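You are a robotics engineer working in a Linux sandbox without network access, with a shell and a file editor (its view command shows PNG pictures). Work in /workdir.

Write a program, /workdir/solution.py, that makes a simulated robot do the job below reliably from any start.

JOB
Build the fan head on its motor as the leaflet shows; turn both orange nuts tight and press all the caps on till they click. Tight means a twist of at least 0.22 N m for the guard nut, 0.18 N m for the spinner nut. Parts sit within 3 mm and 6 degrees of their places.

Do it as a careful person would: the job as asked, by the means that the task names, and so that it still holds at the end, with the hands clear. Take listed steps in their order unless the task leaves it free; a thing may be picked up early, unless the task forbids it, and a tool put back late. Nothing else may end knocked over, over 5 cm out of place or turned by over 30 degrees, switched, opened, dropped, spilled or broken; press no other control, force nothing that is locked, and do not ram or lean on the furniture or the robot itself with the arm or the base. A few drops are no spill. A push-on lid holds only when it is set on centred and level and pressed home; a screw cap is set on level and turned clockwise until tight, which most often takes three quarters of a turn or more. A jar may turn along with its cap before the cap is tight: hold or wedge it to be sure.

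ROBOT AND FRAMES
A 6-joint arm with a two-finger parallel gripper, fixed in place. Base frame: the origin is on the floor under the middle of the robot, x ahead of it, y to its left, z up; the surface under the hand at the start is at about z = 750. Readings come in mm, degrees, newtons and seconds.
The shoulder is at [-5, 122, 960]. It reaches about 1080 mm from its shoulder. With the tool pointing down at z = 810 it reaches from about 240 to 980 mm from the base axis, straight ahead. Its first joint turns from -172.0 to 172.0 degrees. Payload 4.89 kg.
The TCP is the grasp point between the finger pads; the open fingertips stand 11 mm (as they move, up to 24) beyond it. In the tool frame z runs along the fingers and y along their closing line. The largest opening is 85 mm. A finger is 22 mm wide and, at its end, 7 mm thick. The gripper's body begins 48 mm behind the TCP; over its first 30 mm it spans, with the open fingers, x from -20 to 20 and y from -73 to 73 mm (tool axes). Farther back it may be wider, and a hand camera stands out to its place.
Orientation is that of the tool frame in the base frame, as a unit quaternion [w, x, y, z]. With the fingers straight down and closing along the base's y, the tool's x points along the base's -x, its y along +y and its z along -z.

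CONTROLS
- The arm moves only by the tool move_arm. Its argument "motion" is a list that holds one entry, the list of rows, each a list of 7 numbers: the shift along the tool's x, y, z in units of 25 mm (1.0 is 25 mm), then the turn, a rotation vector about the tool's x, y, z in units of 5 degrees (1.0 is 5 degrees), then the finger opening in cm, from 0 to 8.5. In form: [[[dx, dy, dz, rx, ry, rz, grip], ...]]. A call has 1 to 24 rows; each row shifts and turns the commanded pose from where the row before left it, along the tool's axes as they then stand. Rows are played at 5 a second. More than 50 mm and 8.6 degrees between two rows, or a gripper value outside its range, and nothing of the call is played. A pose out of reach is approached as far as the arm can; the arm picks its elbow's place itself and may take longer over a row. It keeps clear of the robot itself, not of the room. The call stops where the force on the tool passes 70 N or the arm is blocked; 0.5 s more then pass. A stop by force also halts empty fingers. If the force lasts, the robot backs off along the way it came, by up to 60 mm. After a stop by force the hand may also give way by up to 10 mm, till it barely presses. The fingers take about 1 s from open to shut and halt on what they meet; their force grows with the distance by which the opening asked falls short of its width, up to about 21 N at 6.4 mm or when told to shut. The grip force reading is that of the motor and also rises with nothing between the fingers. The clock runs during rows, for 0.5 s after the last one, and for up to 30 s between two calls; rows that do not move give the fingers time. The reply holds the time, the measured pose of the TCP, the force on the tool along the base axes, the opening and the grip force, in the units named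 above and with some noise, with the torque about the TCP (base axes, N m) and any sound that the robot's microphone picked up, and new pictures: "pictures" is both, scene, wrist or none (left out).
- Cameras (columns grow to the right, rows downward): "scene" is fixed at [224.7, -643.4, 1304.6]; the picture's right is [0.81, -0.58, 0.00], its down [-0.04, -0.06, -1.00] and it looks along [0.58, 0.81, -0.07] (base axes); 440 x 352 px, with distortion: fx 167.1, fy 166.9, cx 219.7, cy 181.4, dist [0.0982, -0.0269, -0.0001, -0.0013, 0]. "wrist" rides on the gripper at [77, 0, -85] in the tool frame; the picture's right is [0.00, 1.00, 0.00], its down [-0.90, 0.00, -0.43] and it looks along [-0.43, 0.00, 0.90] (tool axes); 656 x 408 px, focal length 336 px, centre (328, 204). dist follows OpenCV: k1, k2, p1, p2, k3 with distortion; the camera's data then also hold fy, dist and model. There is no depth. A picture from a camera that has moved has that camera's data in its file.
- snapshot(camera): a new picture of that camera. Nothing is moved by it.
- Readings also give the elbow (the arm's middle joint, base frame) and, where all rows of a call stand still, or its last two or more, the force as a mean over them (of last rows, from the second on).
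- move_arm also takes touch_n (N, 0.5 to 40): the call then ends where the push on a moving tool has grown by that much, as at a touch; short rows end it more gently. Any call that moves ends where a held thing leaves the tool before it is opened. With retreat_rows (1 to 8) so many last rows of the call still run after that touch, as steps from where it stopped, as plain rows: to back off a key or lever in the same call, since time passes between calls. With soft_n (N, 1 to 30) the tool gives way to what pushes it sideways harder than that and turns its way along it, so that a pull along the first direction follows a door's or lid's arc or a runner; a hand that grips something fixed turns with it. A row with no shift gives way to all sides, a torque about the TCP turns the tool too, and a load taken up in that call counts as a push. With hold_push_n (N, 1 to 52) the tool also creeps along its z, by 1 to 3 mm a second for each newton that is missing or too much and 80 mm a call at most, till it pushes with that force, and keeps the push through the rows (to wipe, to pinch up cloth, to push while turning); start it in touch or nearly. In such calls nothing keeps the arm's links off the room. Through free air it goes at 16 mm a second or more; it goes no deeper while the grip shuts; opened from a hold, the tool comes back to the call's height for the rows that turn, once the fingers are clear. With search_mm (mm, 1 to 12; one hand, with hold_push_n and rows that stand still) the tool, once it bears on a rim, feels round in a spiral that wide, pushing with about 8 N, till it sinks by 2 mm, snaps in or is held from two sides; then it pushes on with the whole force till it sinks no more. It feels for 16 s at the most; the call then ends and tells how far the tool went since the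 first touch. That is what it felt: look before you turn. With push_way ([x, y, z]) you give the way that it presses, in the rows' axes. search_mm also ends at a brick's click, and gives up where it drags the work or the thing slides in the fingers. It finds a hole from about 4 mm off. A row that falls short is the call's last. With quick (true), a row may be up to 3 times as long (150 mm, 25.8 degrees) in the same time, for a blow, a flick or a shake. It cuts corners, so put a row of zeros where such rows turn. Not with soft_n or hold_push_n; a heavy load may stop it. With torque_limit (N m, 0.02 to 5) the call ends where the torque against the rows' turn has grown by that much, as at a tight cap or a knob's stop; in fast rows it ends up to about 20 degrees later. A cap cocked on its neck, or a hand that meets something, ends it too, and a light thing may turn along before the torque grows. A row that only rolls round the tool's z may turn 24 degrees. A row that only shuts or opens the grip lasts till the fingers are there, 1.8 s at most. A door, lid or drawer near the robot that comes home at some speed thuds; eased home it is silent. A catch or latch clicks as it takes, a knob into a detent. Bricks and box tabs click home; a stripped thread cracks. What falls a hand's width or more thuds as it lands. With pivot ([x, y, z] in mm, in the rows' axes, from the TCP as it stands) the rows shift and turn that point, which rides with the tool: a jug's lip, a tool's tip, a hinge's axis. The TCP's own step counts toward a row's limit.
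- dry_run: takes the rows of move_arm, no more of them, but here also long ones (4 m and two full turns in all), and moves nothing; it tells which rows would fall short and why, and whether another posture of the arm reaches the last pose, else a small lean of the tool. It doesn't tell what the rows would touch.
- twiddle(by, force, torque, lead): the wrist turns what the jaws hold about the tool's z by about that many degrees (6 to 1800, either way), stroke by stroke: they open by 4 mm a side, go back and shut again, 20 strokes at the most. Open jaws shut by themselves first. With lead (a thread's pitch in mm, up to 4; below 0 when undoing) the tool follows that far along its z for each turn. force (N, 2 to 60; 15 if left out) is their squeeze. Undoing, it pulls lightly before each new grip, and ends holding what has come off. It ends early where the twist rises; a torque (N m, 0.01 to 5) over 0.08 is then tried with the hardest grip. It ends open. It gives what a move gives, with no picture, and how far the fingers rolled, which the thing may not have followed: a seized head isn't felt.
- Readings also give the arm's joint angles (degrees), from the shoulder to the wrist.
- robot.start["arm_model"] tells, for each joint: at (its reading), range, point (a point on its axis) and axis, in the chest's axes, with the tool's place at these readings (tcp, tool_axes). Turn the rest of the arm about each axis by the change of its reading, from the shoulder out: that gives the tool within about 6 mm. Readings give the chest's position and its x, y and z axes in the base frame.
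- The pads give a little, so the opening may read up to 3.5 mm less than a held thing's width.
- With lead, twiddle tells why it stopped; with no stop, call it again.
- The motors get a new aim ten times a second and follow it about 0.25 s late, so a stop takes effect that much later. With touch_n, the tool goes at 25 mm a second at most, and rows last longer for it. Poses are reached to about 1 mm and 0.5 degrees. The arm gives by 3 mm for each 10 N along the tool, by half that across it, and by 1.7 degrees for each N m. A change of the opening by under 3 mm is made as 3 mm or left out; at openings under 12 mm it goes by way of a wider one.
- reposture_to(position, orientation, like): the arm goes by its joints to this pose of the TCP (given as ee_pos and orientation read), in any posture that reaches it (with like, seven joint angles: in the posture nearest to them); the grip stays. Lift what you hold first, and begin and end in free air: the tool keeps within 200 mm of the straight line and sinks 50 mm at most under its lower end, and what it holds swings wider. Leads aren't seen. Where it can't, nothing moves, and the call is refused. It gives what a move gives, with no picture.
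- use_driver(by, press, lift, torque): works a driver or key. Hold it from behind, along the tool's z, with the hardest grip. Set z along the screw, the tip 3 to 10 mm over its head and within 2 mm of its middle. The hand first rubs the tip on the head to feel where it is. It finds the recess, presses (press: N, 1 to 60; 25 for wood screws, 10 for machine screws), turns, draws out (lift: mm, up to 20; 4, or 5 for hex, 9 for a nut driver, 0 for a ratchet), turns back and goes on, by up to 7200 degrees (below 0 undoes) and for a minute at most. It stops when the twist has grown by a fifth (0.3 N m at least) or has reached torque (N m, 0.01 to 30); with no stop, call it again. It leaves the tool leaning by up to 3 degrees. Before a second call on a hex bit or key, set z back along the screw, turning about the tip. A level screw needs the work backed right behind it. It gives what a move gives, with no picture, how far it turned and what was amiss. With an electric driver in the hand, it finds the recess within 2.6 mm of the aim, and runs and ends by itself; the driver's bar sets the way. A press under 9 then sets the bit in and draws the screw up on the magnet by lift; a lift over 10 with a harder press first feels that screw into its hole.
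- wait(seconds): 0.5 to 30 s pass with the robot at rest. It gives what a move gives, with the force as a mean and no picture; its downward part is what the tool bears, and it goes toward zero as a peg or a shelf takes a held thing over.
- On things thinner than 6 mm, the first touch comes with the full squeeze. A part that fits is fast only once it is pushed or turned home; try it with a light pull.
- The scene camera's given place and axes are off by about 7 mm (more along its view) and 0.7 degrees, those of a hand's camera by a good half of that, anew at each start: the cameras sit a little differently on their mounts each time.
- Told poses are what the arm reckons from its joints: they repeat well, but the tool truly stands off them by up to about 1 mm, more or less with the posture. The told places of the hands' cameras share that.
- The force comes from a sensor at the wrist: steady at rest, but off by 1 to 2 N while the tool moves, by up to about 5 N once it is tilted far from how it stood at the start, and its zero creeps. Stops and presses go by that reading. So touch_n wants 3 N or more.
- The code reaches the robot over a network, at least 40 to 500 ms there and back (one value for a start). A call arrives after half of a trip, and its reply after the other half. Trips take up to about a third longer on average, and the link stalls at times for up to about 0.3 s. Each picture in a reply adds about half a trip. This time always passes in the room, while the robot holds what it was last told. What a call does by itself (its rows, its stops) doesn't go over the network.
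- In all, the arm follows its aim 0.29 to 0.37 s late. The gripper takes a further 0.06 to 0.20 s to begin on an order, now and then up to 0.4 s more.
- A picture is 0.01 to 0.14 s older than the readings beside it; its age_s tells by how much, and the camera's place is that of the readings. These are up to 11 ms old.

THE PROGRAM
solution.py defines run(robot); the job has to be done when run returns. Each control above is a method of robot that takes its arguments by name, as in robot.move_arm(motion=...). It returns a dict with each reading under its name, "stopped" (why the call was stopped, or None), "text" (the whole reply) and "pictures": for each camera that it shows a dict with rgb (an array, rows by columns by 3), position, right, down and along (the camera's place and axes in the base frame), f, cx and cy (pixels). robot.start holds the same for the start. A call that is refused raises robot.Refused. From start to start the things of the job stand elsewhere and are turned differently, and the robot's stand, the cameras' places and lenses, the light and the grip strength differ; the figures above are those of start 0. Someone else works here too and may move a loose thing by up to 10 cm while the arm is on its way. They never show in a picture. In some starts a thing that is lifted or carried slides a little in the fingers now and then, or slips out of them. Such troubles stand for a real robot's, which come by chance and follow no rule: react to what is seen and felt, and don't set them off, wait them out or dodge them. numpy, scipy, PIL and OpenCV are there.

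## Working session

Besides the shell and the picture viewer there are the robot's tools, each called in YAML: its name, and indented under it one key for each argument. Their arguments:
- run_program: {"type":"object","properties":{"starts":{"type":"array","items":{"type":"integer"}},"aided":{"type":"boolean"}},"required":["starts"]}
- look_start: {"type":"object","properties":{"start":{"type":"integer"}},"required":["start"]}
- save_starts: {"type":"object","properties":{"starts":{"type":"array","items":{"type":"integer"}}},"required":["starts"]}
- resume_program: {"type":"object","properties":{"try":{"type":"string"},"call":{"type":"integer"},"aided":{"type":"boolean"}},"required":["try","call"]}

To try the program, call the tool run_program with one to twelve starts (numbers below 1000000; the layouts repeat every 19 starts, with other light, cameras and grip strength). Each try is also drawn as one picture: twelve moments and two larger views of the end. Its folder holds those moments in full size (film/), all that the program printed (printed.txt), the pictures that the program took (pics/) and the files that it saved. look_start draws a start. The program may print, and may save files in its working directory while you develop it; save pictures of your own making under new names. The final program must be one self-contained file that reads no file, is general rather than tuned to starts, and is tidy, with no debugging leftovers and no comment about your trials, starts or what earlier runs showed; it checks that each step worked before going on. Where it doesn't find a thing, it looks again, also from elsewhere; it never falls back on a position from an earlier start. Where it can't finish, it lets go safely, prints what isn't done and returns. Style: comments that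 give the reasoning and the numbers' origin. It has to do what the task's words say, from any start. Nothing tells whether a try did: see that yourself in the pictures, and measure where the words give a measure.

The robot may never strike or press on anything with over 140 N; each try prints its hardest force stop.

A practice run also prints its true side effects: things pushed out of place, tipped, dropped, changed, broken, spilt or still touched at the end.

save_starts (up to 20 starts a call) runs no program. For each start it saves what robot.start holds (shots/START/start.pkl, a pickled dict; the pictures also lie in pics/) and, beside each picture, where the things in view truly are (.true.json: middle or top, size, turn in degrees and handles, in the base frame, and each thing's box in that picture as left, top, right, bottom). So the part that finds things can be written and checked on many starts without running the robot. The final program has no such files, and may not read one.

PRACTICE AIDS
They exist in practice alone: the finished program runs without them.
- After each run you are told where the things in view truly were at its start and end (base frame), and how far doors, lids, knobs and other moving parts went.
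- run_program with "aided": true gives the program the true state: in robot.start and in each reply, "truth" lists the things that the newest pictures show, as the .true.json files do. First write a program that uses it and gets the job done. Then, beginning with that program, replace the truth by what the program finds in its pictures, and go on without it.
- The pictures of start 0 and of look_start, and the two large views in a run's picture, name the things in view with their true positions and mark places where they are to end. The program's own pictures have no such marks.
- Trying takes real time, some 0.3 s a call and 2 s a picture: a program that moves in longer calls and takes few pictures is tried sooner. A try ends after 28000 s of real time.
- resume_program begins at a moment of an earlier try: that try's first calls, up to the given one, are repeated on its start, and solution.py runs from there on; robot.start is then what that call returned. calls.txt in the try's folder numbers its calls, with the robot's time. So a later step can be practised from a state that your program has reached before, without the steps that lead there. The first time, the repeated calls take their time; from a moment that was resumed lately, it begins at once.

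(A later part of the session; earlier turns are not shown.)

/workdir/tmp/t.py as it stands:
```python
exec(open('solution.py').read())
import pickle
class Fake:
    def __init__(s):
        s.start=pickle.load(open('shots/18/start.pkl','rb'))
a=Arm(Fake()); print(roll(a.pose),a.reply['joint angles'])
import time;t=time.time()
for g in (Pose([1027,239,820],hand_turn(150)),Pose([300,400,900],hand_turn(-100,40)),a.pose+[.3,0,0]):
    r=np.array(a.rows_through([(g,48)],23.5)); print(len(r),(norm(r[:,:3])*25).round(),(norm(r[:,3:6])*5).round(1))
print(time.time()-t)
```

View /workdir/tmp/m.png

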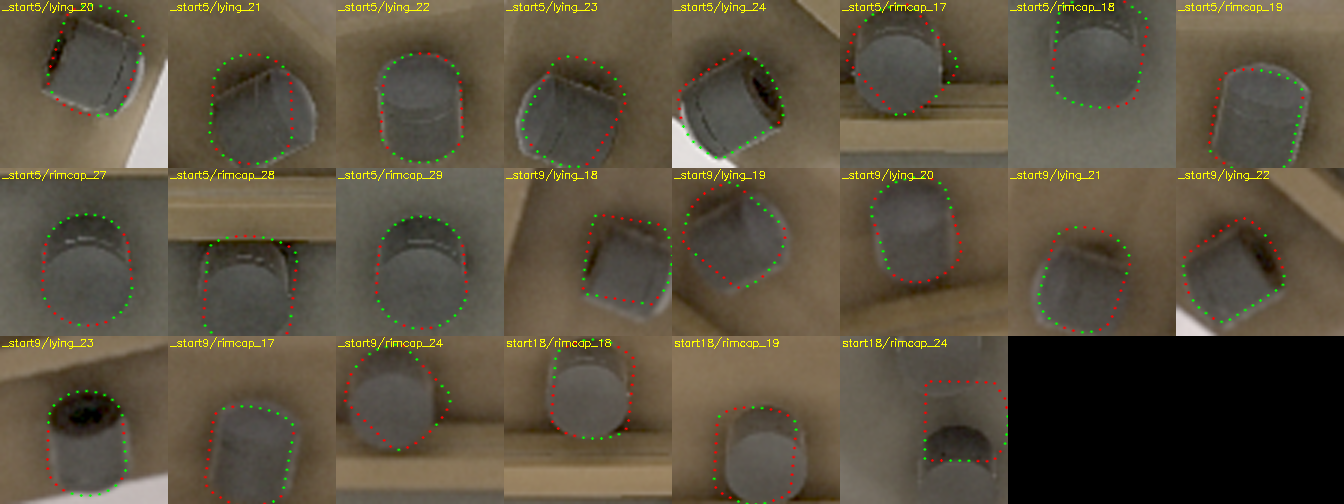

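```bash
cd /workdir && ls && wc -l src/*.py dev/*.py && cat src/a_geom.py src/b_arm.py src/c_view.py
```

```text
dev
pics
runs
shots
solution.py
src
start0
tmp
  103 src/a_geom.py
  130 src/b_arm.py
   56 src/c_view.py
  151 src/d_fit.py
   80 src/e_shapes.py
   97 src/f_find.py
   41 dev/ba.py
   51 dev/collect.py
   98 dev/dims.py
   21 dev/expA.py
   23 dev/expB.py
   45 dev/expC.py
   96 dev/lib0.py
   31 dev/lib1.py
   44 dev/meas.py
   18 dev/mont.py
   34 dev/t.py
   10 dev/tcal.py
   14 dev/tcap.py
   12 dev/tfind.py
 1155 total
"""Builds the fan head on its motor, in the order of the leaflet.

Units are mm, degrees, newtons and seconds; places are in the base frame unless said otherwise.
"""
from dataclasses import dataclass

import cv2
import numpy as np
from scipy.spatial.transform import Rotation

# ------------------------------------------------------------------------------------ geometry

EX, EY, UP = np.eye(3)
FLAT = np.array([1.0, 1.0, 0.0])
FINGERS_DOWN = np.diag([-1.0, 1.0, -1.0])


def turn(vector):
    """The matrix of a rotation vector."""
    return Rotation.from_rotvec(np.array(vector, float), degrees=True).as_matrix()


def turn_of(matrix):
    """The rotation vector of a matrix."""
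    return Rotation.from_matrix(matrix).as_rotvec(degrees=True)


def norm(vectors):
    return np.linalg.norm(vectors, axis=-1)


def unit(vectors):
    return vectors / np.maximum(norm(vectors), 1e-9)[..., None]


def heading(angles):
    """Level unit vectors at these angles from the x axis."""
    a = np.radians(angles)
    return np.stack([np.cos(a), np.sin(a), 0 * a], -1)


def azimuth(vector):
    return np.degrees(np.arctan2(vector[1], vector[0]))


def wrap(angle, period=360.0):
    return (angle + period / 2) % period - period / 2


def apart(a, b):
    """Distance as seen from above."""
    return norm((a - b)[..., :2])


def slope(axis):
    """Angle of a unit vector from straight up."""
    return np.degrees(np.arccos(np.clip(axis[2], -1, 1)))


def lean_to(axis):
    """The shortest rotation vector that takes 'up' to this unit vector."""
    return unit(np.cross(UP, axis) + 1e-7 * EX) * slope(axis)


def hand_turn(yaw, pitch=0.0):
    """Fingers down with the camera looking toward yaw; a pitch swings the fingertips that way too."""
    return turn(yaw * UP) @ FINGERS_DOWN @ turn(-pitch * EY)


class Pose:
    """A place p and an orientation R."""

    def __init__(self, p=(0, 0, 0), R=None):
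        self.p = np.array(p, float)
        self.R = np.eye(3) if R is None else R

    def __call__(self, points):
        return np.asarray(points, float) @ self.R.T + self.p

    def __matmul__(self, other):
        return Pose(self(other.p), self.R @ other.R)

    def __add__(self, shift):
        return Pose(self.p + shift, self.R)

    def inverse(self):
        return Pose(-self.R.T @ self.p, self.R.T)

    def nudged(self, step):
        """Shifted by step[:3] and turned by step[3:], in its own axes."""
        return self @ Pose(step[:3], turn(step[3:]))

    def at_height(self, z):
        return Pose([self.p[0], self.p[1], z], self.R)

    @property
    def axis(self):
        return self.R[:, 2]

    @property
    def yaw(self):
        return azimuth(self.R[:, 0])


# ------------------------------------------------------------------------------------- the arm

# Link lengths, from arm_model with the joints set square.
SHOULDER = np.array([60.0, 0.0, 960.0])
UPPER_ARM, FOREARM, SIDE_OFFSET, WRIST_LINK, WRIST_TO_TCP = 425.0, 392.0, 134.0, 100.0, 242.0
STRETCH = 813.0   # shoulder to wrist with the elbow still bent by 11 degrees
ROLL = 165.0      # the last joint ends at 175


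def wrist(pose):
    """The wrist's two joint centres and the first joint's angle for a pose of the tool."""
    outer = pose.p - WRIST_TO_TCP * pose.axis
    swing = azimuth(outer - SHOULDER) - np.degrees(np.arcsin(min(1.0, SIDE_OFFSET / apart(outer, SHOULDER))))
    inner = outer - WRIST_LINK * unit(np.cross(pose.axis, heading(swing + 90)))
    return outer, inner, swing


def stretch(pose):
    return norm(wrist(pose)[1] - SHOULDER)


def roll(pose):
    """The last joint's angle. It grows as the tool turns clockwise, seen from above."""
    outer, inner, _ = wrist(pose)
    back = unit(inner - outer)
    return np.degrees(np.arctan2(pose.R[:, 0] @ np.cross(pose.axis, back), pose.R[:, 0] @ back))


def reachable(pose):
    return 200 < stretch(pose) <= STRETCH and abs(roll(pose)) <= ROLL


def within_reach(pose):
    """The same place, with the fingers leaning outward as far as it takes to get there."""
    outward = turn(-0.5 * heading(azimuth(pose.p - SHOULDER) + 90))
    for _ in range(90):
        if stretch(pose) <= STRETCH:
            break
        pose = Pose(pose.p, outward @ pose.R)
    return pose


def fingertip(opening):
    """How far the tips stand beyond the TCP: the arc of a 57 mm link, fitted to touches at five openings."""
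    return np.sqrt(57.15 ** 2 - (opening / 2 - 5.6) ** 2) - 33.6


def lean_and_yaw(pose):
    """An orientation as a lean and a yaw, the yaw counted within the last joint's range."""
    lean = lean_to(-pose.axis)
    yaw = azimuth((turn(-lean) @ pose.R @ FINGERS_DOWN)[:, 0])
    middle = wrist(pose)[2] - roll(pose)
    return lean, middle + wrap(yaw - middle)


def between(a, b, step, swing):
    """Poses from a to b, at most step (mm) and swing (degrees) apart, easing in and out."""
    (lean_a, yaw_a), (lean_b, yaw_b) = lean_and_yaw(a), lean_and_yaw(b)
    mixed = min(swing, 7.0)   # the limit is 8.6 degrees; the rest is kept for within_reach
    rows = max(norm(b.p - a.p) / step, norm(lean_b - lean_a) / mixed, 1e-3)
    # Rows that only roll may turn 24 degrees, so what does not fit in on the way is rolled halfway.
    free = np.sqrt(max((max(rows, 3) * mixed) ** 2 - norm(lean_b - lean_a) ** 2, 0))
    along = yaw_b - yaw_a if swing <= mixed else np.clip(yaw_b - yaw_a, -free, free)
    rolled = yaw_b - yaw_a - along
    rows = max(rows, np.hypot(along, norm(lean_b - lean_a)) / mixed)
    ramp = [0.35] if step > 16 and norm(b.p - a.p) > 16 else []
    shares = ramp + [1.0] * int(np.ceil(rows - 2 * sum(ramp))) + ramp
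    shares = np.cumsum(shares) / np.sum(shares)
    half, rolls = (len(shares) + 1) // 2, int(np.ceil(abs(rolled) / swing))
    stations = [(s, 0.0) for s in shares[:half]]
    stations += [(shares[half - 1], rolled * (i + 1) / rolls) for i in range(rolls)]
    stations += [(s, rolled) for s in shares[half:]]
    return [within_reach(Pose(a.p + s * (b.p - a.p),
                              turn(lean_a + s * (lean_b - lean_a)) @ hand_turn(yaw_a + s * along + extra)))
            for s, extra in stations]


class Arm:
    """Moves the tool to poses in the base frame and keeps the newest readings."""

    def __init__(self, robot):
        self.robot = robot
        self.asked = 85.0
        self.note(robot.start)

    def note(self, reply):
        w, x, y, z = reply["orientation"]
        self.reply = reply
        self.pose = Pose(reply["ee_pos"], Rotation.from_quat([x, y, z, w]).as_matrix())
        self.opening = reply["opening"]
        self.stopped = reply["stopped"] or ""

    def row(self, shift=(0, 0, 0), rotation=(0, 0, 0)):
        return [float(x) / 25 for x in shift] + [float(x) / 5 for x in rotation] + [float(self.asked) / 10]

    def play(self, rows, **options):
        """Plays rows, 24 to a call, until one is stopped."""
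        for first in range(0, len(rows), 24):
            last = first + 24 >= len(rows)
            given = {k: v for k, v in options.items() if last or k != "pictures"}
            self.note(self.robot.move_arm(motion=[rows[first:first + 24]], **given))
            if self.stopped:
                break

    def rows_through(self, legs, swing):
        rows, now = [], self.pose
        for goal, step in legs:
            for pose in between(now, within_reach(goal), step, swing):
                change = now.inverse() @ pose
                rotation = turn_of(change.R)
                if norm(change.p) < 1e-6 and norm(rotation[:2]) < 1e-3:
                    rows.append(self.row(rotation=rotation[2] * UP))
                else:
                    n = max(1, int(np.ceil(norm(rotation) / 8.5)))
                    rows += [self.row(turn(-rotation * i / n) @ change.p / n, rotation / n) for i in range(n)]
                now = pose
        return rows

    def follow(self, legs, swing=23.5, rest=0, **options):
        """Goes through legs of (pose, mm per row), then stands still for so many rows."""
        self.play(self.rows_through(legs, swing) + [self.row()] * rest, **options)

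    def go(self, pose, step=48.0, **options):
        self.follow([(pose, step)], **options)

    def grip(self, opening):
        self.asked = min(opening, 85.0)
        self.play([self.row()])



# ------------------------------------------------------------------------------------ pictures

def finger_pieces(opening):
    """The fingers as convex pieces in the tool frame: pad, knuckle and links of each."""
    y, z = opening / 2, fingertip(opening)
    pad = [(y, z), (y + 7, z), (y + 15, z - 18), (y + 15, z - 40), (y, z - 40)]
    outer_link = [(y + 1, z - 39), (y + 31, z - 45), (70, -80), (6, -80)]
    inner_link = [(y + 1, z - 42), (y + 13, z - 42), (19, -80), (6, -80)]
    return [np.array([(x, side * b, c) for b, c in section for x in (-half, half)])
            for section, half in ((pad, 9.0), (outer_link, 12.0), (inner_link, 18.0)) for side in (-1, 1)]


def told_mount(arm):
    picture = arm.reply["pictures"]["wrist"]
    axes = np.array([picture["right"], picture["down"], picture["along"]]).T
    return arm.pose.inverse() @ Pose(picture["position"], turn(turn_of(axes)))


class View:
    """One picture of the wrist camera. mount is the camera's pose in the tool frame."""

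    def __init__(self, arm, mount):
        picture = arm.reply["pictures"]["wrist"]
        self.hand, self.camera = arm.pose, arm.pose @ mount
        self.focal = picture["f"]
        self.centre = np.array([picture["cx"], picture["cy"]]) - 0.5
        self.rgb = cv2.GaussianBlur(np.asarray(picture["rgb"], np.float32), (0, 0), 0.7)
        hidden = np.zeros(self.rgb.shape[:2], np.uint8)
        for piece in finger_pieces(arm.opening):
            corners = mount.inverse()(piece)
            cv2.fillConvexPoly(hidden, cv2.convexHull(self.pixels(corners).round().astype(np.int32)), 1)
        hidden[[0, -1]] = hidden[:, [0, -1]] = 1
        self.free = 1 - cv2.dilate(hidden, np.ones((5, 5), np.uint8))

    def pixels(self, points):
        """Where points given in the camera's frame appear."""
        return points[..., :2] / np.maximum(points[..., 2:], 5.0) * self.focal + self.centre

    def project(self, points):
        return self.pixels(self.camera.inverse()(points))

    def colours(self, pixels):
        return self.read(self.rgb, pixels, cv2.INTER_LINEAR)

    def shows(self, pixels):
        return self.read(self.free, pixels, cv2.INTER_NEAREST) > 0

    @staticmethod
    def read(image, pixels, method):
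        if not pixels.size:
            return np.zeros(pixels.shape[:-1] + image.shape[2:])
        table = np.float32(pixels).reshape(len(pixels), -1, 2)
        values = cv2.remap(image, table, None, method, borderMode=cv2.BORDER_REPLICATE)
        return values.reshape(pixels.shape[:-1] + image.shape[2:])
```

```bash
cd /workdir && cat src/d_fit.py src/e_shapes.py
```

```text
# ------------------------------------------------------------------- matching outlines to edges

# Weights on log colour: whatever the light's strength or cast, a part reads about 1 above the tray.
TEAL, ORANGE, GOLD, BLUE = np.array([[-2, 1.2, 0.8], [2.5, -2.5, 0], [0, 1.4, -1.4], [-2.5, 0, 2.5]], np.float32)
LIGHT, DARK, ANY = np.array([[0.3, 1.2, 2.1], [-2.8, -1, 0.8], [0, 0, 0]], np.float32)
SAMPLES = np.random.default_rng(0).uniform(-1, 1, (1500, 12))
SAMPLES *= np.linspace(0, 1, len(SAMPLES))[:, None] ** 0.3


def stands_out(inside, outside, tints):
    """How far two colours differ the way the tint says; ANY takes a difference in brightness either way."""
    ratio = np.log((inside + 10) / (outside + 10))
    return np.where(tints.any(axis=-1), np.einsum("...c,...c", ratio, tints), np.abs(ratio @ LIGHT))


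def cross(a, b):
    return a[..., 0] * b[..., 1] - a[..., 1] * b[..., 0]


class Outline:
    """The silhouette of convex pieces taken together or, for a hole, the view through all its rings."""

    def __init__(self, tint, *pieces, hole=False, behind=(), spacing=4.0):
        self.tint, self.pieces, self.hole, self.behind, self.spacing = tint, pieces, hole, behind, spacing

    def trace(self, view, seen):
        """Points on the outline and its normals in the picture; seen is the pose in the camera's frame."""
        hulls = []
        for piece in (*self.pieces, *self.behind):
            pixels = view.pixels(seen(piece))
            order = cv2.convexHull(np.float32(pixels), returnPoints=False)[:, 0]
            order = np.append(order, order[0])
            hulls.append((piece[order], pixels[order], np.diff(pixels[order], axis=0)))
        points, normals = [], []
        for corners, pixels, sides in hulls[:len(self.pieces)]:
            run = np.append(0, np.cumsum(norm(sides))) + 1e-6 * np.arange(len(pixels))
            count = int(np.clip(run[-1] / self.spacing, 8, 120))
            side, share = np.divmod(np.interp((np.arange(count) + 0.5) / count * run[-1], run, range(len(run))), 1)
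            side = side.astype(int)
            on = corners[side] + share[:, None] * (corners[side + 1] - corners[side])
            at = view.pixels(seen(on))
            keep = np.ones(count, bool)
            for _, other, other_sides in hulls:
                if other is not pixels:
                    depth = cross(unit(other_sides), at[:, None] - other[:-1]).min(axis=1)
                    keep &= depth > 0 if self.hole else depth < -0.5
            points.append(on[keep])
            normals.append(unit(sides[side[keep]][:, ::-1]) * ((-1, 1) if self.hole else (1, -1)))
        points = np.vstack(points)
        return points, np.vstack(normals), np.tile(self.tint, (len(points), 1))


def trace(shape, view, seen):
    """Points, normals and tints of a shape, which is a list of outlines."""
    return [np.vstack(column) for column in zip(*(outline.trace(view, seen) for outline in shape))]


class Edges:
    """How much each place across a shape's outline looks like its edge, from 0 to 1."""

    def __init__(self, shape, view, seen, reach):
        points, normals, tints = trace(shape, view, seen)
        pixels = view.pixels(seen(points))
        shown = view.shows(pixels)
        self.view, self.points, self.normals, self.pixels = view, points[shown], normals[shown], pixels[shown]
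        self.steps = np.arange(-round(2 * reach), round(2 * reach) + 1) / 2
        self.contrast = self.strength = np.zeros((0, len(self.steps)))
        if len(self.points):
            wide = np.arange(-3, len(self.steps) + 3) / 2 + self.steps[0]
            across = self.pixels[:, None] + wide[:, None] * self.normals[:, None]
            colours = view.colours(across)
            right_way = np.clip(4 * stands_out(colours[:, :-6], colours[:, 6:], tints[shown, None]), 0, 1)
            self.contrast = norm(colours[:, 5:-1] - colours[:, 1:-5])
            relative = self.contrast / (norm(colours[:, 5:-1] + colours[:, 1:-5]) / 2 + 30)
            self.strength = relative / (relative + 0.08) * (0.3 + 0.7 * right_way * view.shows(across[:, 3:-3]))

    def offsets(self, seen):
        """How far the outline moves along its normals if the shape is at this pose instead."""
        return ((self.view.pixels(seen(self.points)) - self.pixels) * self.normals).sum(axis=1)

    def score(self, offsets):
        index = np.clip(np.rint(2 * (offsets - self.steps[0])).astype(int), 0, len(self.steps) - 1)
        return self.strength[np.arange(len(self.points)), index].sum(axis=-1)

    def nearest(self, spread):
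        """For each point the offset and the strength of the best edge close by."""
        before, here, after = self.contrast[:, :-2], self.contrast[:, 1:-1], self.contrast[:, 2:]
        peaks = self.strength[:, 1:-1] * ((here >= before) & (here > after))
        best = np.arange(len(here)), (peaks * np.exp(-0.5 * (self.steps[1:-1] / spread) ** 2)).argmax(axis=1)
        fraction = (after - before)[best] / np.maximum(2 * (2 * here - before - after)[best], 1e-6)
        return self.steps[1:-1][best[1]] + np.clip(fraction, -0.5, 0.5) / 2, peaks[best]


def adjust(shape, views, seen, leeway):
    """Finds the values, each within about its leeway of zero, at which the shape fits the pictures best.

    seen(values, view) is the shape's pose in the camera's frame. Also gives the share of the outline
    that then lies on an edge.
    """
    leeway = np.array(leeway, float)
    basis = np.diag(leeway)[leeway > 0]
    x, quality = np.zeros(len(basis)), 0.0
    # Wide rounds try many values at once and keep the best; the narrow ones are least squares.
    for width, spread in ((1, 0), (0.5, 0), (0.2, 0), (0, 2), (0, 1.5), (0, 1), (0, 1)):
        trials = SAMPLES[:, :len(x)] * width
        scores, normal, pull, count, quality = 0.0, 4 * np.eye(len(x)), -4 * x, 0, 0.0
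        for view in views:
            pose = seen(x @ basis, view)
            edges = Edges(shape, view, pose, 4 + 30 * width)
            slopes = np.array([edges.offsets(seen(x @ basis + 0.01 * step, view)) * 100 for step in basis])
            count += len(edges.points)
            if width:
                scores = scores + edges.score(trials @ slopes)
            else:
                miss, strength = edges.nearest(spread)
                weight = strength ** 2 / (1 + (2 * miss / spread) ** 2)
                normal, pull = normal + slopes * weight @ slopes.T, pull + slopes * weight @ miss
                quality += (strength * np.exp(-0.5 * (miss / 0.9) ** 2)).sum()
        if count < 8:
            return x @ basis, 0.0
        if width:
            x = x + trials[np.argmax(scores / count - 0.02 * ((x + trials) ** 2).sum(axis=1))]
        else:
            x, quality = x + np.linalg.solve(normal, pull), quality / count
    return x @ basis, quality


def fit(shape, views, guess, leeway):
    """The pose near a guess that fits the pictures, and its quality; leeway is in the guess's own axes."""
    step, quality = adjust(shape, views, lambda step, view: view.camera.inverse() @ guess.nudged(step), leeway)
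    return guess.nudged(step), quality


def likeness(shape, views, pose, shifts, margin=2.5, most=48):
    """For each shift of a pose, how well the colours a margin inside and outside the outline suit it."""
    total, count = np.zeros(len(shifts)), np.zeros(len(shifts))
    for view in views:
        seen = view.camera.inverse() @ pose
        if seen.p[2] < 40 or np.any(np.abs(view.pixels(seen.p) - view.centre) > view.centre + 60):
            continue
        traced = trace(shape, view, seen)
        points, normals, tints = (column[::1 + len(column) // most] for column in traced)
        pixels = view.pixels(seen(points) + (shifts @ view.camera.R)[:, None])
        out = normals * max(2.0, margin * view.focal / seen.p[2])
        shown = view.shows(pixels + out)
        suits = stands_out(view.colours(pixels - out), view.colours(pixels + out), tints)
        total += (np.clip(suits, -0.5, 1) * shown).mean(axis=1)
        count += shown.mean(axis=1)
    return total / np.maximum(count + 0.1, 0.6)


# ---------------------------------------------------------------------------------- the things

def ring(radius, z, at=np.zeros(3), sides=36):
    return at + radius * heading(np.arange(sides) * 360 / sides) + z * UP


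def lathe(*profile, at=np.zeros(3), sides=36):
    return np.vstack([ring(radius, z, at, sides) for radius, z in profile])


def box(xs, ys, zs, yaw=0.0):
    return np.array([(x, y, z) for x in xs for y in ys for z in zs]) @ turn(yaw * UP).T


def bore(tint, radius, low, high, at=np.zeros(3)):
    return Outline(tint, ring(radius, low, at), ring(radius, high, at), hole=True)


def blade():
    """A vane's blade: half its width along its length, pitched by 22 degrees with a slight twist."""
    x = np.array([19.1, 22.3, 26.4, 31.2, 36.5, 42.1, 47.8, 53.3, 58.4, 62.9, 66.6, 69.3, 71.0, 71.6])
    half = np.array([4.2, 9.4, 15.4, 21.6, 26.0, 28.0, 28.1, 27.1, 24.7, 21.3, 17.0, 12.0, 7.0, 1.8])
    across = half[:, None] * heading(22.2 - 0.19 * (x - 45))[:, [2, 0, 1]]
    return np.vstack([x[:, None] * EX + side * across + z * UP for side in (-1, 1) for z in (-5.1, -3.9)])


@dataclass(eq=False)
class Kind:
    """A kind of part. Its frame has z up from the middle of its underside."""
    name: str
    radius: float
    height: float
    shape: list
    period: float = 0.0   # it looks the same after this turn; 0 where its turn does not matter
    count: int = 1


SIX, FIVE = np.arange(0, 360, 60), np.arange(0, 360, 72)
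PIN_CIRCLE, SOCKET_CIRCLE = 111.3, 16.5

# All sizes are fitted to the parts' edges in close pictures from several sides.
MOTOR = Kind("motor", 60, 150, [
    Outline(LIGHT, lathe((43, 88), (42.4, 89.4), (41, 90)), behind=[lathe((43, 76), (43, 50))]),
    Outline(ANY, lathe((15.9, 90), (15.9, 107))),
    Outline(ANY, lathe((3.9, 112), (3.9, 148.1))),
    Outline(BLUE, np.vstack([box((-59.7, 59.7), (-59.7, 59.7), (2, 12.3)), box((-58.2, 58.2), (-58.2, 58.2), [13.8])]),
            behind=[lathe((46, 90), (56, 30), (56, 10))], spacing=6)], period=90)
REAR_RIM = [
    Outline(LIGHT, lathe((101.5, 25), (101.5, 38.7), sides=72), *[box((100, 118.8), (-8, 8), (36.2, 38.7), a) for a in SIX]),
    Outline(LIGHT, ring(97.8, 25, sides=72), ring(97.8, 38.7, sides=72), hole=True)]
REAR_GUARD = Kind("rear guard", 119, 52, REAR_RIM + [
    Outline(LIGHT, lathe((42.8, 0.3), (42.8, 3.3))), bore(LIGHT, 16.8, 0.3, 3.3),
    *[bore(LIGHT, 3.9, 0.3, 3.3, 34 * heading(a)) for a in SIX]], period=60)
FRONT_GUARD = Kind("front guard", 119, 51, [
    Outline(LIGHT, ring(101.5, 1.9, sides=72),
            *[np.vstack([lathe((7.4, 0), (7.4, 3), at=111 * heading(a), sides=16), box([100], (-7.4, 7.4), (0, 3), a)])
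              for a in SIX]),
    Outline(LIGHT, lathe((25, 37.4), (25, 48.9), (22, 51))),
    *[bore(LIGHT, 3.9, 0, 3, PIN_CIRCLE * heading(a)) for a in SIX]], period=60)
WASHER = Kind("guard washer", 25, 3, [Outline(DARK, lathe((24.9, -0.4), (24.9, 2.6))), bore(DARK, 17.3, -0.4, 2.6)])
GUARD_NUT = Kind("guard nut", 25, 14, [Outline(ORANGE, lathe((24.4, -0.3), (24.4, 13.7))), bore(ORANGE, 16.6, -0.3, 13.7)])
COLLAR = Kind("drive collar", 9.5, 6, [
    Outline(GOLD, lathe((9, 0), (9.6, 0.6), (9.6, 5.4), (9, 6))), Outline(ANY, ring(4, 6))])
HUB = Kind("vane hub", 26, 16, [
    Outline(DARK, lathe((25.8, 0), (25.8, 16))), Outline(DARK, ring(4.2, 16)),
    *[Outline(DARK, ring(5, 16, SOCKET_CIRCLE * heading(a)), box((18, 25.8), (-1.95, 1.95), [16], a), spacing=3)
      for a in FIVE]], period=72)
DISC = Kind("clamp disc", 26, 5, [Outline(2 * LIGHT, lathe((25.9, 0.1), (25.9, 4.9))), Outline(DARK, ring(4.2, 4.5))])
SPINNER = Kind("spinner nut", 15, 22, [Outline(ORANGE, lathe((14.8, 0.6), (14.8, 14.5), (12, 19.2), (8, 21.6), (3, 22.4)))])
RIM_CAP = Kind("rim cap", 7, 14, [Outline(DARK, lathe((6.7, 0.1), (6.7, 11.7), (4, 13.6), (1, 14.1)), spacing=3)], count=6)
HUB_CAP = Kind("hub cap", 19, 10.5, [Outline(TEAL, lathe((19.1, 0.1), (19.1, 6.2), (15.8, 10.5)))])
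# A vane's frame is at the top of its peg instead, with x toward the blade.
VANE = Kind("vane", 4.5, 0, [
    Outline(TEAL, lathe((4.5, 0), (4.5, -11.3)), box((0, 24.2), (-1.4, 1.4), (0, -11.3)), blade(), spacing=3)],
    period=360, count=5)
BLADE_MIDDLE = np.array([46.0, 0.0, -4.5])
BLADE_FROM_AFAR = [Outline(TEAL, ring(25.5, 12))]
PARTS = [REAR_GUARD, FRONT_GUARD, VANE, GUARD_NUT, SPINNER, HUB_CAP, COLLAR, HUB, WASHER, DISC, RIM_CAP]
```

```bash
cd /workdir && cat src/f_find.py dev/t.py dev/tfind.py dev/tcap.py dev/lib1.py
```

```text
# ------------------------------------------------------------------------------ finding things

# The tray in the motor's frame: x along its length, y away from the vanes' blocks, z from its floor.
TRAY_LOW, TRAY_HIGH, TABLE = np.array([-430.0, -215.0]), np.array([430.0, 125.0]), -8.0
STANDS = [(-155, 70, 9.0), (-155, -85, 8.0), (155, -10, 9.0), (365, -164, 6.0)]
BLOCKS = [np.array([x, -195.0, 0.0]) for x in (-140, -70, 0, 70, 140)]
HERE = np.zeros((1, 3))


@dataclass(eq=False)
class Thing:
    kind: Kind
    pose: Pose
    quality: float = 0.0

    @property
    def middle(self):
        return self.pose(BLADE_MIDDLE if self.kind is VANE else self.kind.height / 2 * UP)

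    @property
    def lying(self):
        return slope(self.pose.axis) > 60


def on_ground(tray, places):
    """These places, let down onto the table, the tray or a stand."""
    local = tray.inverse()(places)
    local[..., 2] = np.where(((local[..., :2] > TRAY_LOW) & (local[..., :2] < TRAY_HIGH)).all(axis=-1), 0, TABLE)
    for stand in STANDS:
        local[..., 2] = np.where(apart(local, np.array(stand)) < 14, stand[2], local[..., 2])
    return tray(local)


def grid(xs, ys):
    return np.stack(np.meshgrid(xs, ys, [0.0]), axis=-1)[:, :, 0]


def scan(shape, views, frame, low, high, settle, margin=2.5):
    """Tries a shape all over a rectangle of a frame and gives the likely places, the best first."""
    step, tile = 1.2 * margin, 30
    places = settle(frame(grid(*(np.arange(a, b + step, step) for a, b in zip(low, high)))))
    scores = np.zeros(places.shape[:2], np.float32)
    for i in range(0, places.shape[0], tile):
        for j in range(0, places.shape[1], tile):
            block = places[i:i + tile, j:j + tile]
            middle = block.mean(axis=(0, 1))
            scores[i:i + tile, j:j + tile] = likeness(
                shape, views, Pose(middle, frame.R), block.reshape(-1, 3) - middle, margin).reshape(block.shape[:2])
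    peaks = (scores >= cv2.dilate(scores, np.ones((7, 7), np.uint8))) & (scores > 0.15)
    return places[peaks][np.argsort(-scores[peaks])]


def facing(views, place, most=3):
    """The nearest views that show a place."""
    inside = [v for v in views if np.all(np.abs(v.project(place) - v.centre) < v.centre - 4)]
    shown = [v for v in inside if v.shows(v.project(place[None]))[0]]
    return sorted(shown or inside, key=lambda v: norm(v.camera.p - place))[:most]


def judge(kind, views, guess, leeway, shape=None):
    """Fits a part. Its quality needs both sharp edges along the outline and the right colours across it."""
    shape = shape or kind.shape
    pose, sharp = fit(shape, views, guess, leeway)
    return Thing(kind, pose, np.sqrt(sharp * max(0.0, likeness(shape, views, pose, HERE, 1.0, 200)[0])))


def best_guess(kind, views, guesses):
    around = grid([-3, 0, 3], [-3, 0, 3]).reshape(-1, 3)
    scores = np.array([likeness(kind.shape, views, guess, around, 1.5, 200) for guess in guesses])
    best, shift = np.unravel_index(scores.argmax(), scores.shape)
    return guesses[best] + around[shift]


def on_its_side(kind, place, yaw):
    return Pose(place + kind.radius * UP - kind.height / 2 * heading(yaw), turn(yaw * UP) @ turn(90 * EY))


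def recognise(kind, views, place):
    """The best fit of a part that rests at about this place, however it is turned."""
    views = facing(views, place + kind.height / 2 * UP)
    if kind is VANE:
        # On its block a vane droops by 9 degrees, or tips on until its blade lies on the tray.
        attitudes = [(turn(9 * EY), 16), (turn(21 * EY) @ turn(-20 * EX), 11)]
        guesses = [Pose(place + z * UP, turn(yaw * UP) @ R) @ Pose(-BLADE_MIDDLE)
                   for R, z in attitudes for yaw in range(0, 360, 10)]
        return judge(kind, views, best_guess(kind, views[:1], guesses), (5, 7, 4, 8, 6, 8))
    step = 400 / kind.radius if kind.period else 0
    guesses = [Pose(place, turn(yaw * UP)) for yaw in np.arange(0, kind.period or 1, step or 1)]
    found = judge(kind, views, best_guess(kind, views, guesses), (4, 4, 0.3, 0, 0, step))
    if kind is RIM_CAP:
        for yaw in range(0, 360, 45):
            lying = judge(kind, views, on_its_side(kind, found.pose.p, yaw), (0.3, 3, 3, 25, 0, 0))
            if lying.quality > found.quality:
                found = lying
    return found
import sys,glob,pickle,os,time,json
for f in sorted(glob.glob('/workdir/src/*.py')): exec(compile(open(f).read(),f,'exec'))
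np.set_printoptions(suppress=True,precision=2,linewidth=170)
class R0:
    def __init__(s,d): s.start=d
def P6(x): return Pose().nudged(np.array(x,float))
NOM=Pose([77,0,-85],np.array([[0,-np.cos(.445),-np.sin(.445)],[1,0,0],[0,-np.sin(.445),np.cos(.445)]]))
M0=NOM@P6([.5,3.5,.4,.44,-.1,-.08])
def load(f,mount=NOM):
    f=glob.glob(f)[0]; d=pickle.load(open(f,'rb')); d.setdefault('stopped',None); fill(d); v=View(Arm(R0(d)),mount); v.reply=d; v.name=f.split('/')[-2][-7:]+'/'+f.split('/')[-1][:-4]; v.truth=d.get('truth',[]); return v
def bgr(v,gamma=1): return (255*(v.reply['pictures']['wrist']['rgb'][:,:,::-1]/255.)**gamma).astype(np.uint8).copy()
def sheet(ims,cols,out='/workdir/tmp/m.png',scale=1):
    ims=[cv2.resize(i,None,fx=scale,fy=scale,interpolation=cv2.INTER_AREA) for i in ims]
    while len(ims)%cols: ims.append(ims[0]*0)
    cv2.imwrite(out,np.vstack([np.hstack(ims[i:i+cols]) for i in range(0,len(ims),cols)]))

if os.path.exists('/workdir/tmp/m.png'): os.remove('/workdir/tmp/m.png')
def fill(d):
    if 'orientation' in d: return
    w=d['pictures']['wrist']; h=Pose(w['position'],turn(turn_of(np.array([w['right'],w['down'],w['along']]).T)))@CAMH
    q=Rotation.from_matrix(h.R).as_quat(); d.update(ee_pos=h.p,orientation=[q[3],*q[:3]],opening=85.)
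CAMH=NOM.inverse()
def draw(v,items,gamma=.7,s=1,crop=None):
    im=bgr(v,gamma); o=np.zeros(2)
    if crop:
        c=v.project(items[0][1].p if len(crop)<3 else items[0][1](crop[2])); o=np.clip((c-np.array(crop[:2])/2).round(),0,[656-crop[0],408-crop[1]]).astype(int); im=im[o[1]:o[1]+crop[1],o[0]:o[0]+crop[0]]
    im=cv2.resize(im,None,fx=s,fy=s,interpolation=cv2.INTER_CUBIC)
    for sh,p in items:
        e=Edges(sh,v,v.camera.inverse()@p,4)
        if not len(e.points): continue
        m,st=e.nearest(1)
        for q,mm,ss in zip(e.pixels,m,st):
            cv2.circle(im,tuple(int(t) for t in (((q-o+.5)*s-.5)*8).round()),6,(0,255,0) if abs(mm)<.9 and ss>.45 else (0,0,255),-1,cv2.LINE_AA,3)
    cv2.putText(im,v.name,(2,10),0,.35,(0,255,255)); return im
exec(open('/workdir/dev/t.py').read())
MM,D=pickle.load(open('tmp/dims.pk','rb')); MM={k:Pose(*m) for k,m in MM.items()}
for s in (5,9,16,18):
    vs=[load(f,MM[s]) for f in sorted(glob.glob(f'runs/011_start{s}/survey*.pkl'))]
    K=pickle.load(open(f'runs/011_start{s}/known.pk','rb')); m=[t for t in K if t['name']=='motor housing'][0]['centre']
    tray=Pose([m[0],m[1],pickle.load(open(f'runs/011_start{s}/touch.pk','rb'))['ee_pos'][2]-173.8],turn(-45*UP))
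    for k in PARTS:
        t0=time.time(); T=[np.array(t['centre']) for t in K if t['name'].endswith(k.name)]
        c=scan(BLADE_FROM_AFAR if k is VANE else k.shape,vs,tray,(-470,-265),(500,160),lambda p:on_ground(tray,p),5 if k is VANE else 2.5); t1=time.time(); out=[]
        for p in c[:k.count+3]:
            th=recognise(k,vs,p); e=min(apart(th.pose([33.5,0,-5]) if k is VANE else th.middle,t) for t in T); out.append(f'{th.quality:.2f}'+(f'({e:.1f})' if e<8 else 'x'))
        print(s,k.name.ljust(13),f'{t1-t0:.1f} {time.time()-t1:.1f} |',*out)
exec(open('/workdir/dev/t.py').read())
MM,D=pickle.load(open('tmp/dims.pk','rb')); MM={k:Pose(*m) for k,m in MM.items()}
ims=[]
for s in (5,9,16,18):
    K=pickle.load(open(f'runs/011_start{s}/known.pk','rb')); m=[t for t in K if t['name']=='motor housing'][0]['centre']
    tray=Pose([m[0],m[1],pickle.load(open(f'runs/011_start{s}/touch.pk','rb'))['ee_pos'][2]-173.8],turn(-45*UP))
    for f in sorted(glob.glob(f'runs/011_start{s}/rimcap*.pkl')+glob.glob(f'runs/011_start{s}/lying*.pkl')):
        v=load(f,MM[s]); t=min([t for t in K if t['name']=='rim cap' and (t['tilt']>30 or 'lying' not in f)],key=lambda t:apart(np.array(t['centre']),v.hand.p)); l=tray.inverse()(t['centre'])[:2]
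        c=scan(RIM_CAP.shape,[v],tray,l-18,l+18,lambda p:on_ground(tray,p),1.5)
        up=judge(RIM_CAP,[v],Pose(c[0]),(4,4,.3,0,0,0)); L=[judge(RIM_CAP,[v],on_its_side(RIM_CAP,up.pose.p,y),(0.3,3,3,25,0,0)) for y in range(0,360,45)]
        b=max(L,key=lambda t:t.quality); r=max([x for x in L if x.pose.axis@b.pose.axis<.8],key=lambda t:t.quality)
        print(s,v.name[-9:],t['tilt'],t['yaw'],t['centre'][2],f'up {up.quality:.2f} ({apart(up.middle,np.array(t["centre"])):.1f}) lying {b.quality:.2f} {azimuth(b.pose.axis):.0f} ({apart(b.middle,np.array(t["centre"])):.1f}) next {r.quality:.2f} {azimuth(r.pose.axis):.0f}')
        if t['tilt']>30 or up.quality<b.quality+.02: w=b if b.quality>up.quality else up; ims.append(draw(v,[(RIM_CAP.shape,w.pose)],.5,3,(56,56)))
sheet(ims,8)
import pickle
U,Vv=heading(-45),heading(45)
class X(Arm):
    def __init__(s,robot):
        s.known={}; s.n=0; s.all=[]
        super().__init__(robot); s.asked=85 if s.opening>84 else s.opening
    def note(s,r):
        super().note(r)
        if r.get('truth') and r.get('pictures'):
            s.all=r['truth']
            for t in r['truth']: s.known[t['name']]=t
    def say(s,tag,full=False):
        r=s.reply; keys=('clock','ee_pos','orientation','force','ft_torque','opening','grasp_force','joint angles','elbow','chest','picture','truth')
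        extra=[l for l in r['text'].split('\n') if l.strip() and not l.strip().startswith(keys)]
        print(tag,'t',r['clock'],s.pose.p.round(1),'F',r['force'],'T',r['ft_torque'],'w',s.opening,'|',' / '.join(extra)[:420])
    def look(s,tag,pose=None,step=48):
        if pose is None: s.play([s.row()],pictures='wrist')
        else: s.go(pose,step,rest=1,pictures='wrist')
        s.n+=1; pickle.dump(dict(s.reply),open(f'{s.n:02d}_{tag}.pkl','wb'))
    def c(s,name): return np.array(s.known[name]['centre'])
    def tr(s,name):
        t=s.known[name]; print('   ',name,t['centre'],'yaw',t['yaw'],'tilt',t['tilt'],t['foot_top_z'])
    def over(s,pose,z=990,step=48,down=30,**k):
        s.follow([(s.pose.at_height(max(z,s.pose.p[2])),step),(pose.at_height(max(z,pose.p[2])),step),(pose,down)],**k)
    def exact(s,pose,tol=.3):
        for i in range(3):
            e=pose.p-s.pose.p
            if norm(e[:2])<tol: break
            s.play([s.row(s.pose.R.T@(e*FLAT))])
    def down(s,z,step=2,touch=3,**k):
        s.go(s.pose.at_height(z),step,touch_n=touch,**k)
```

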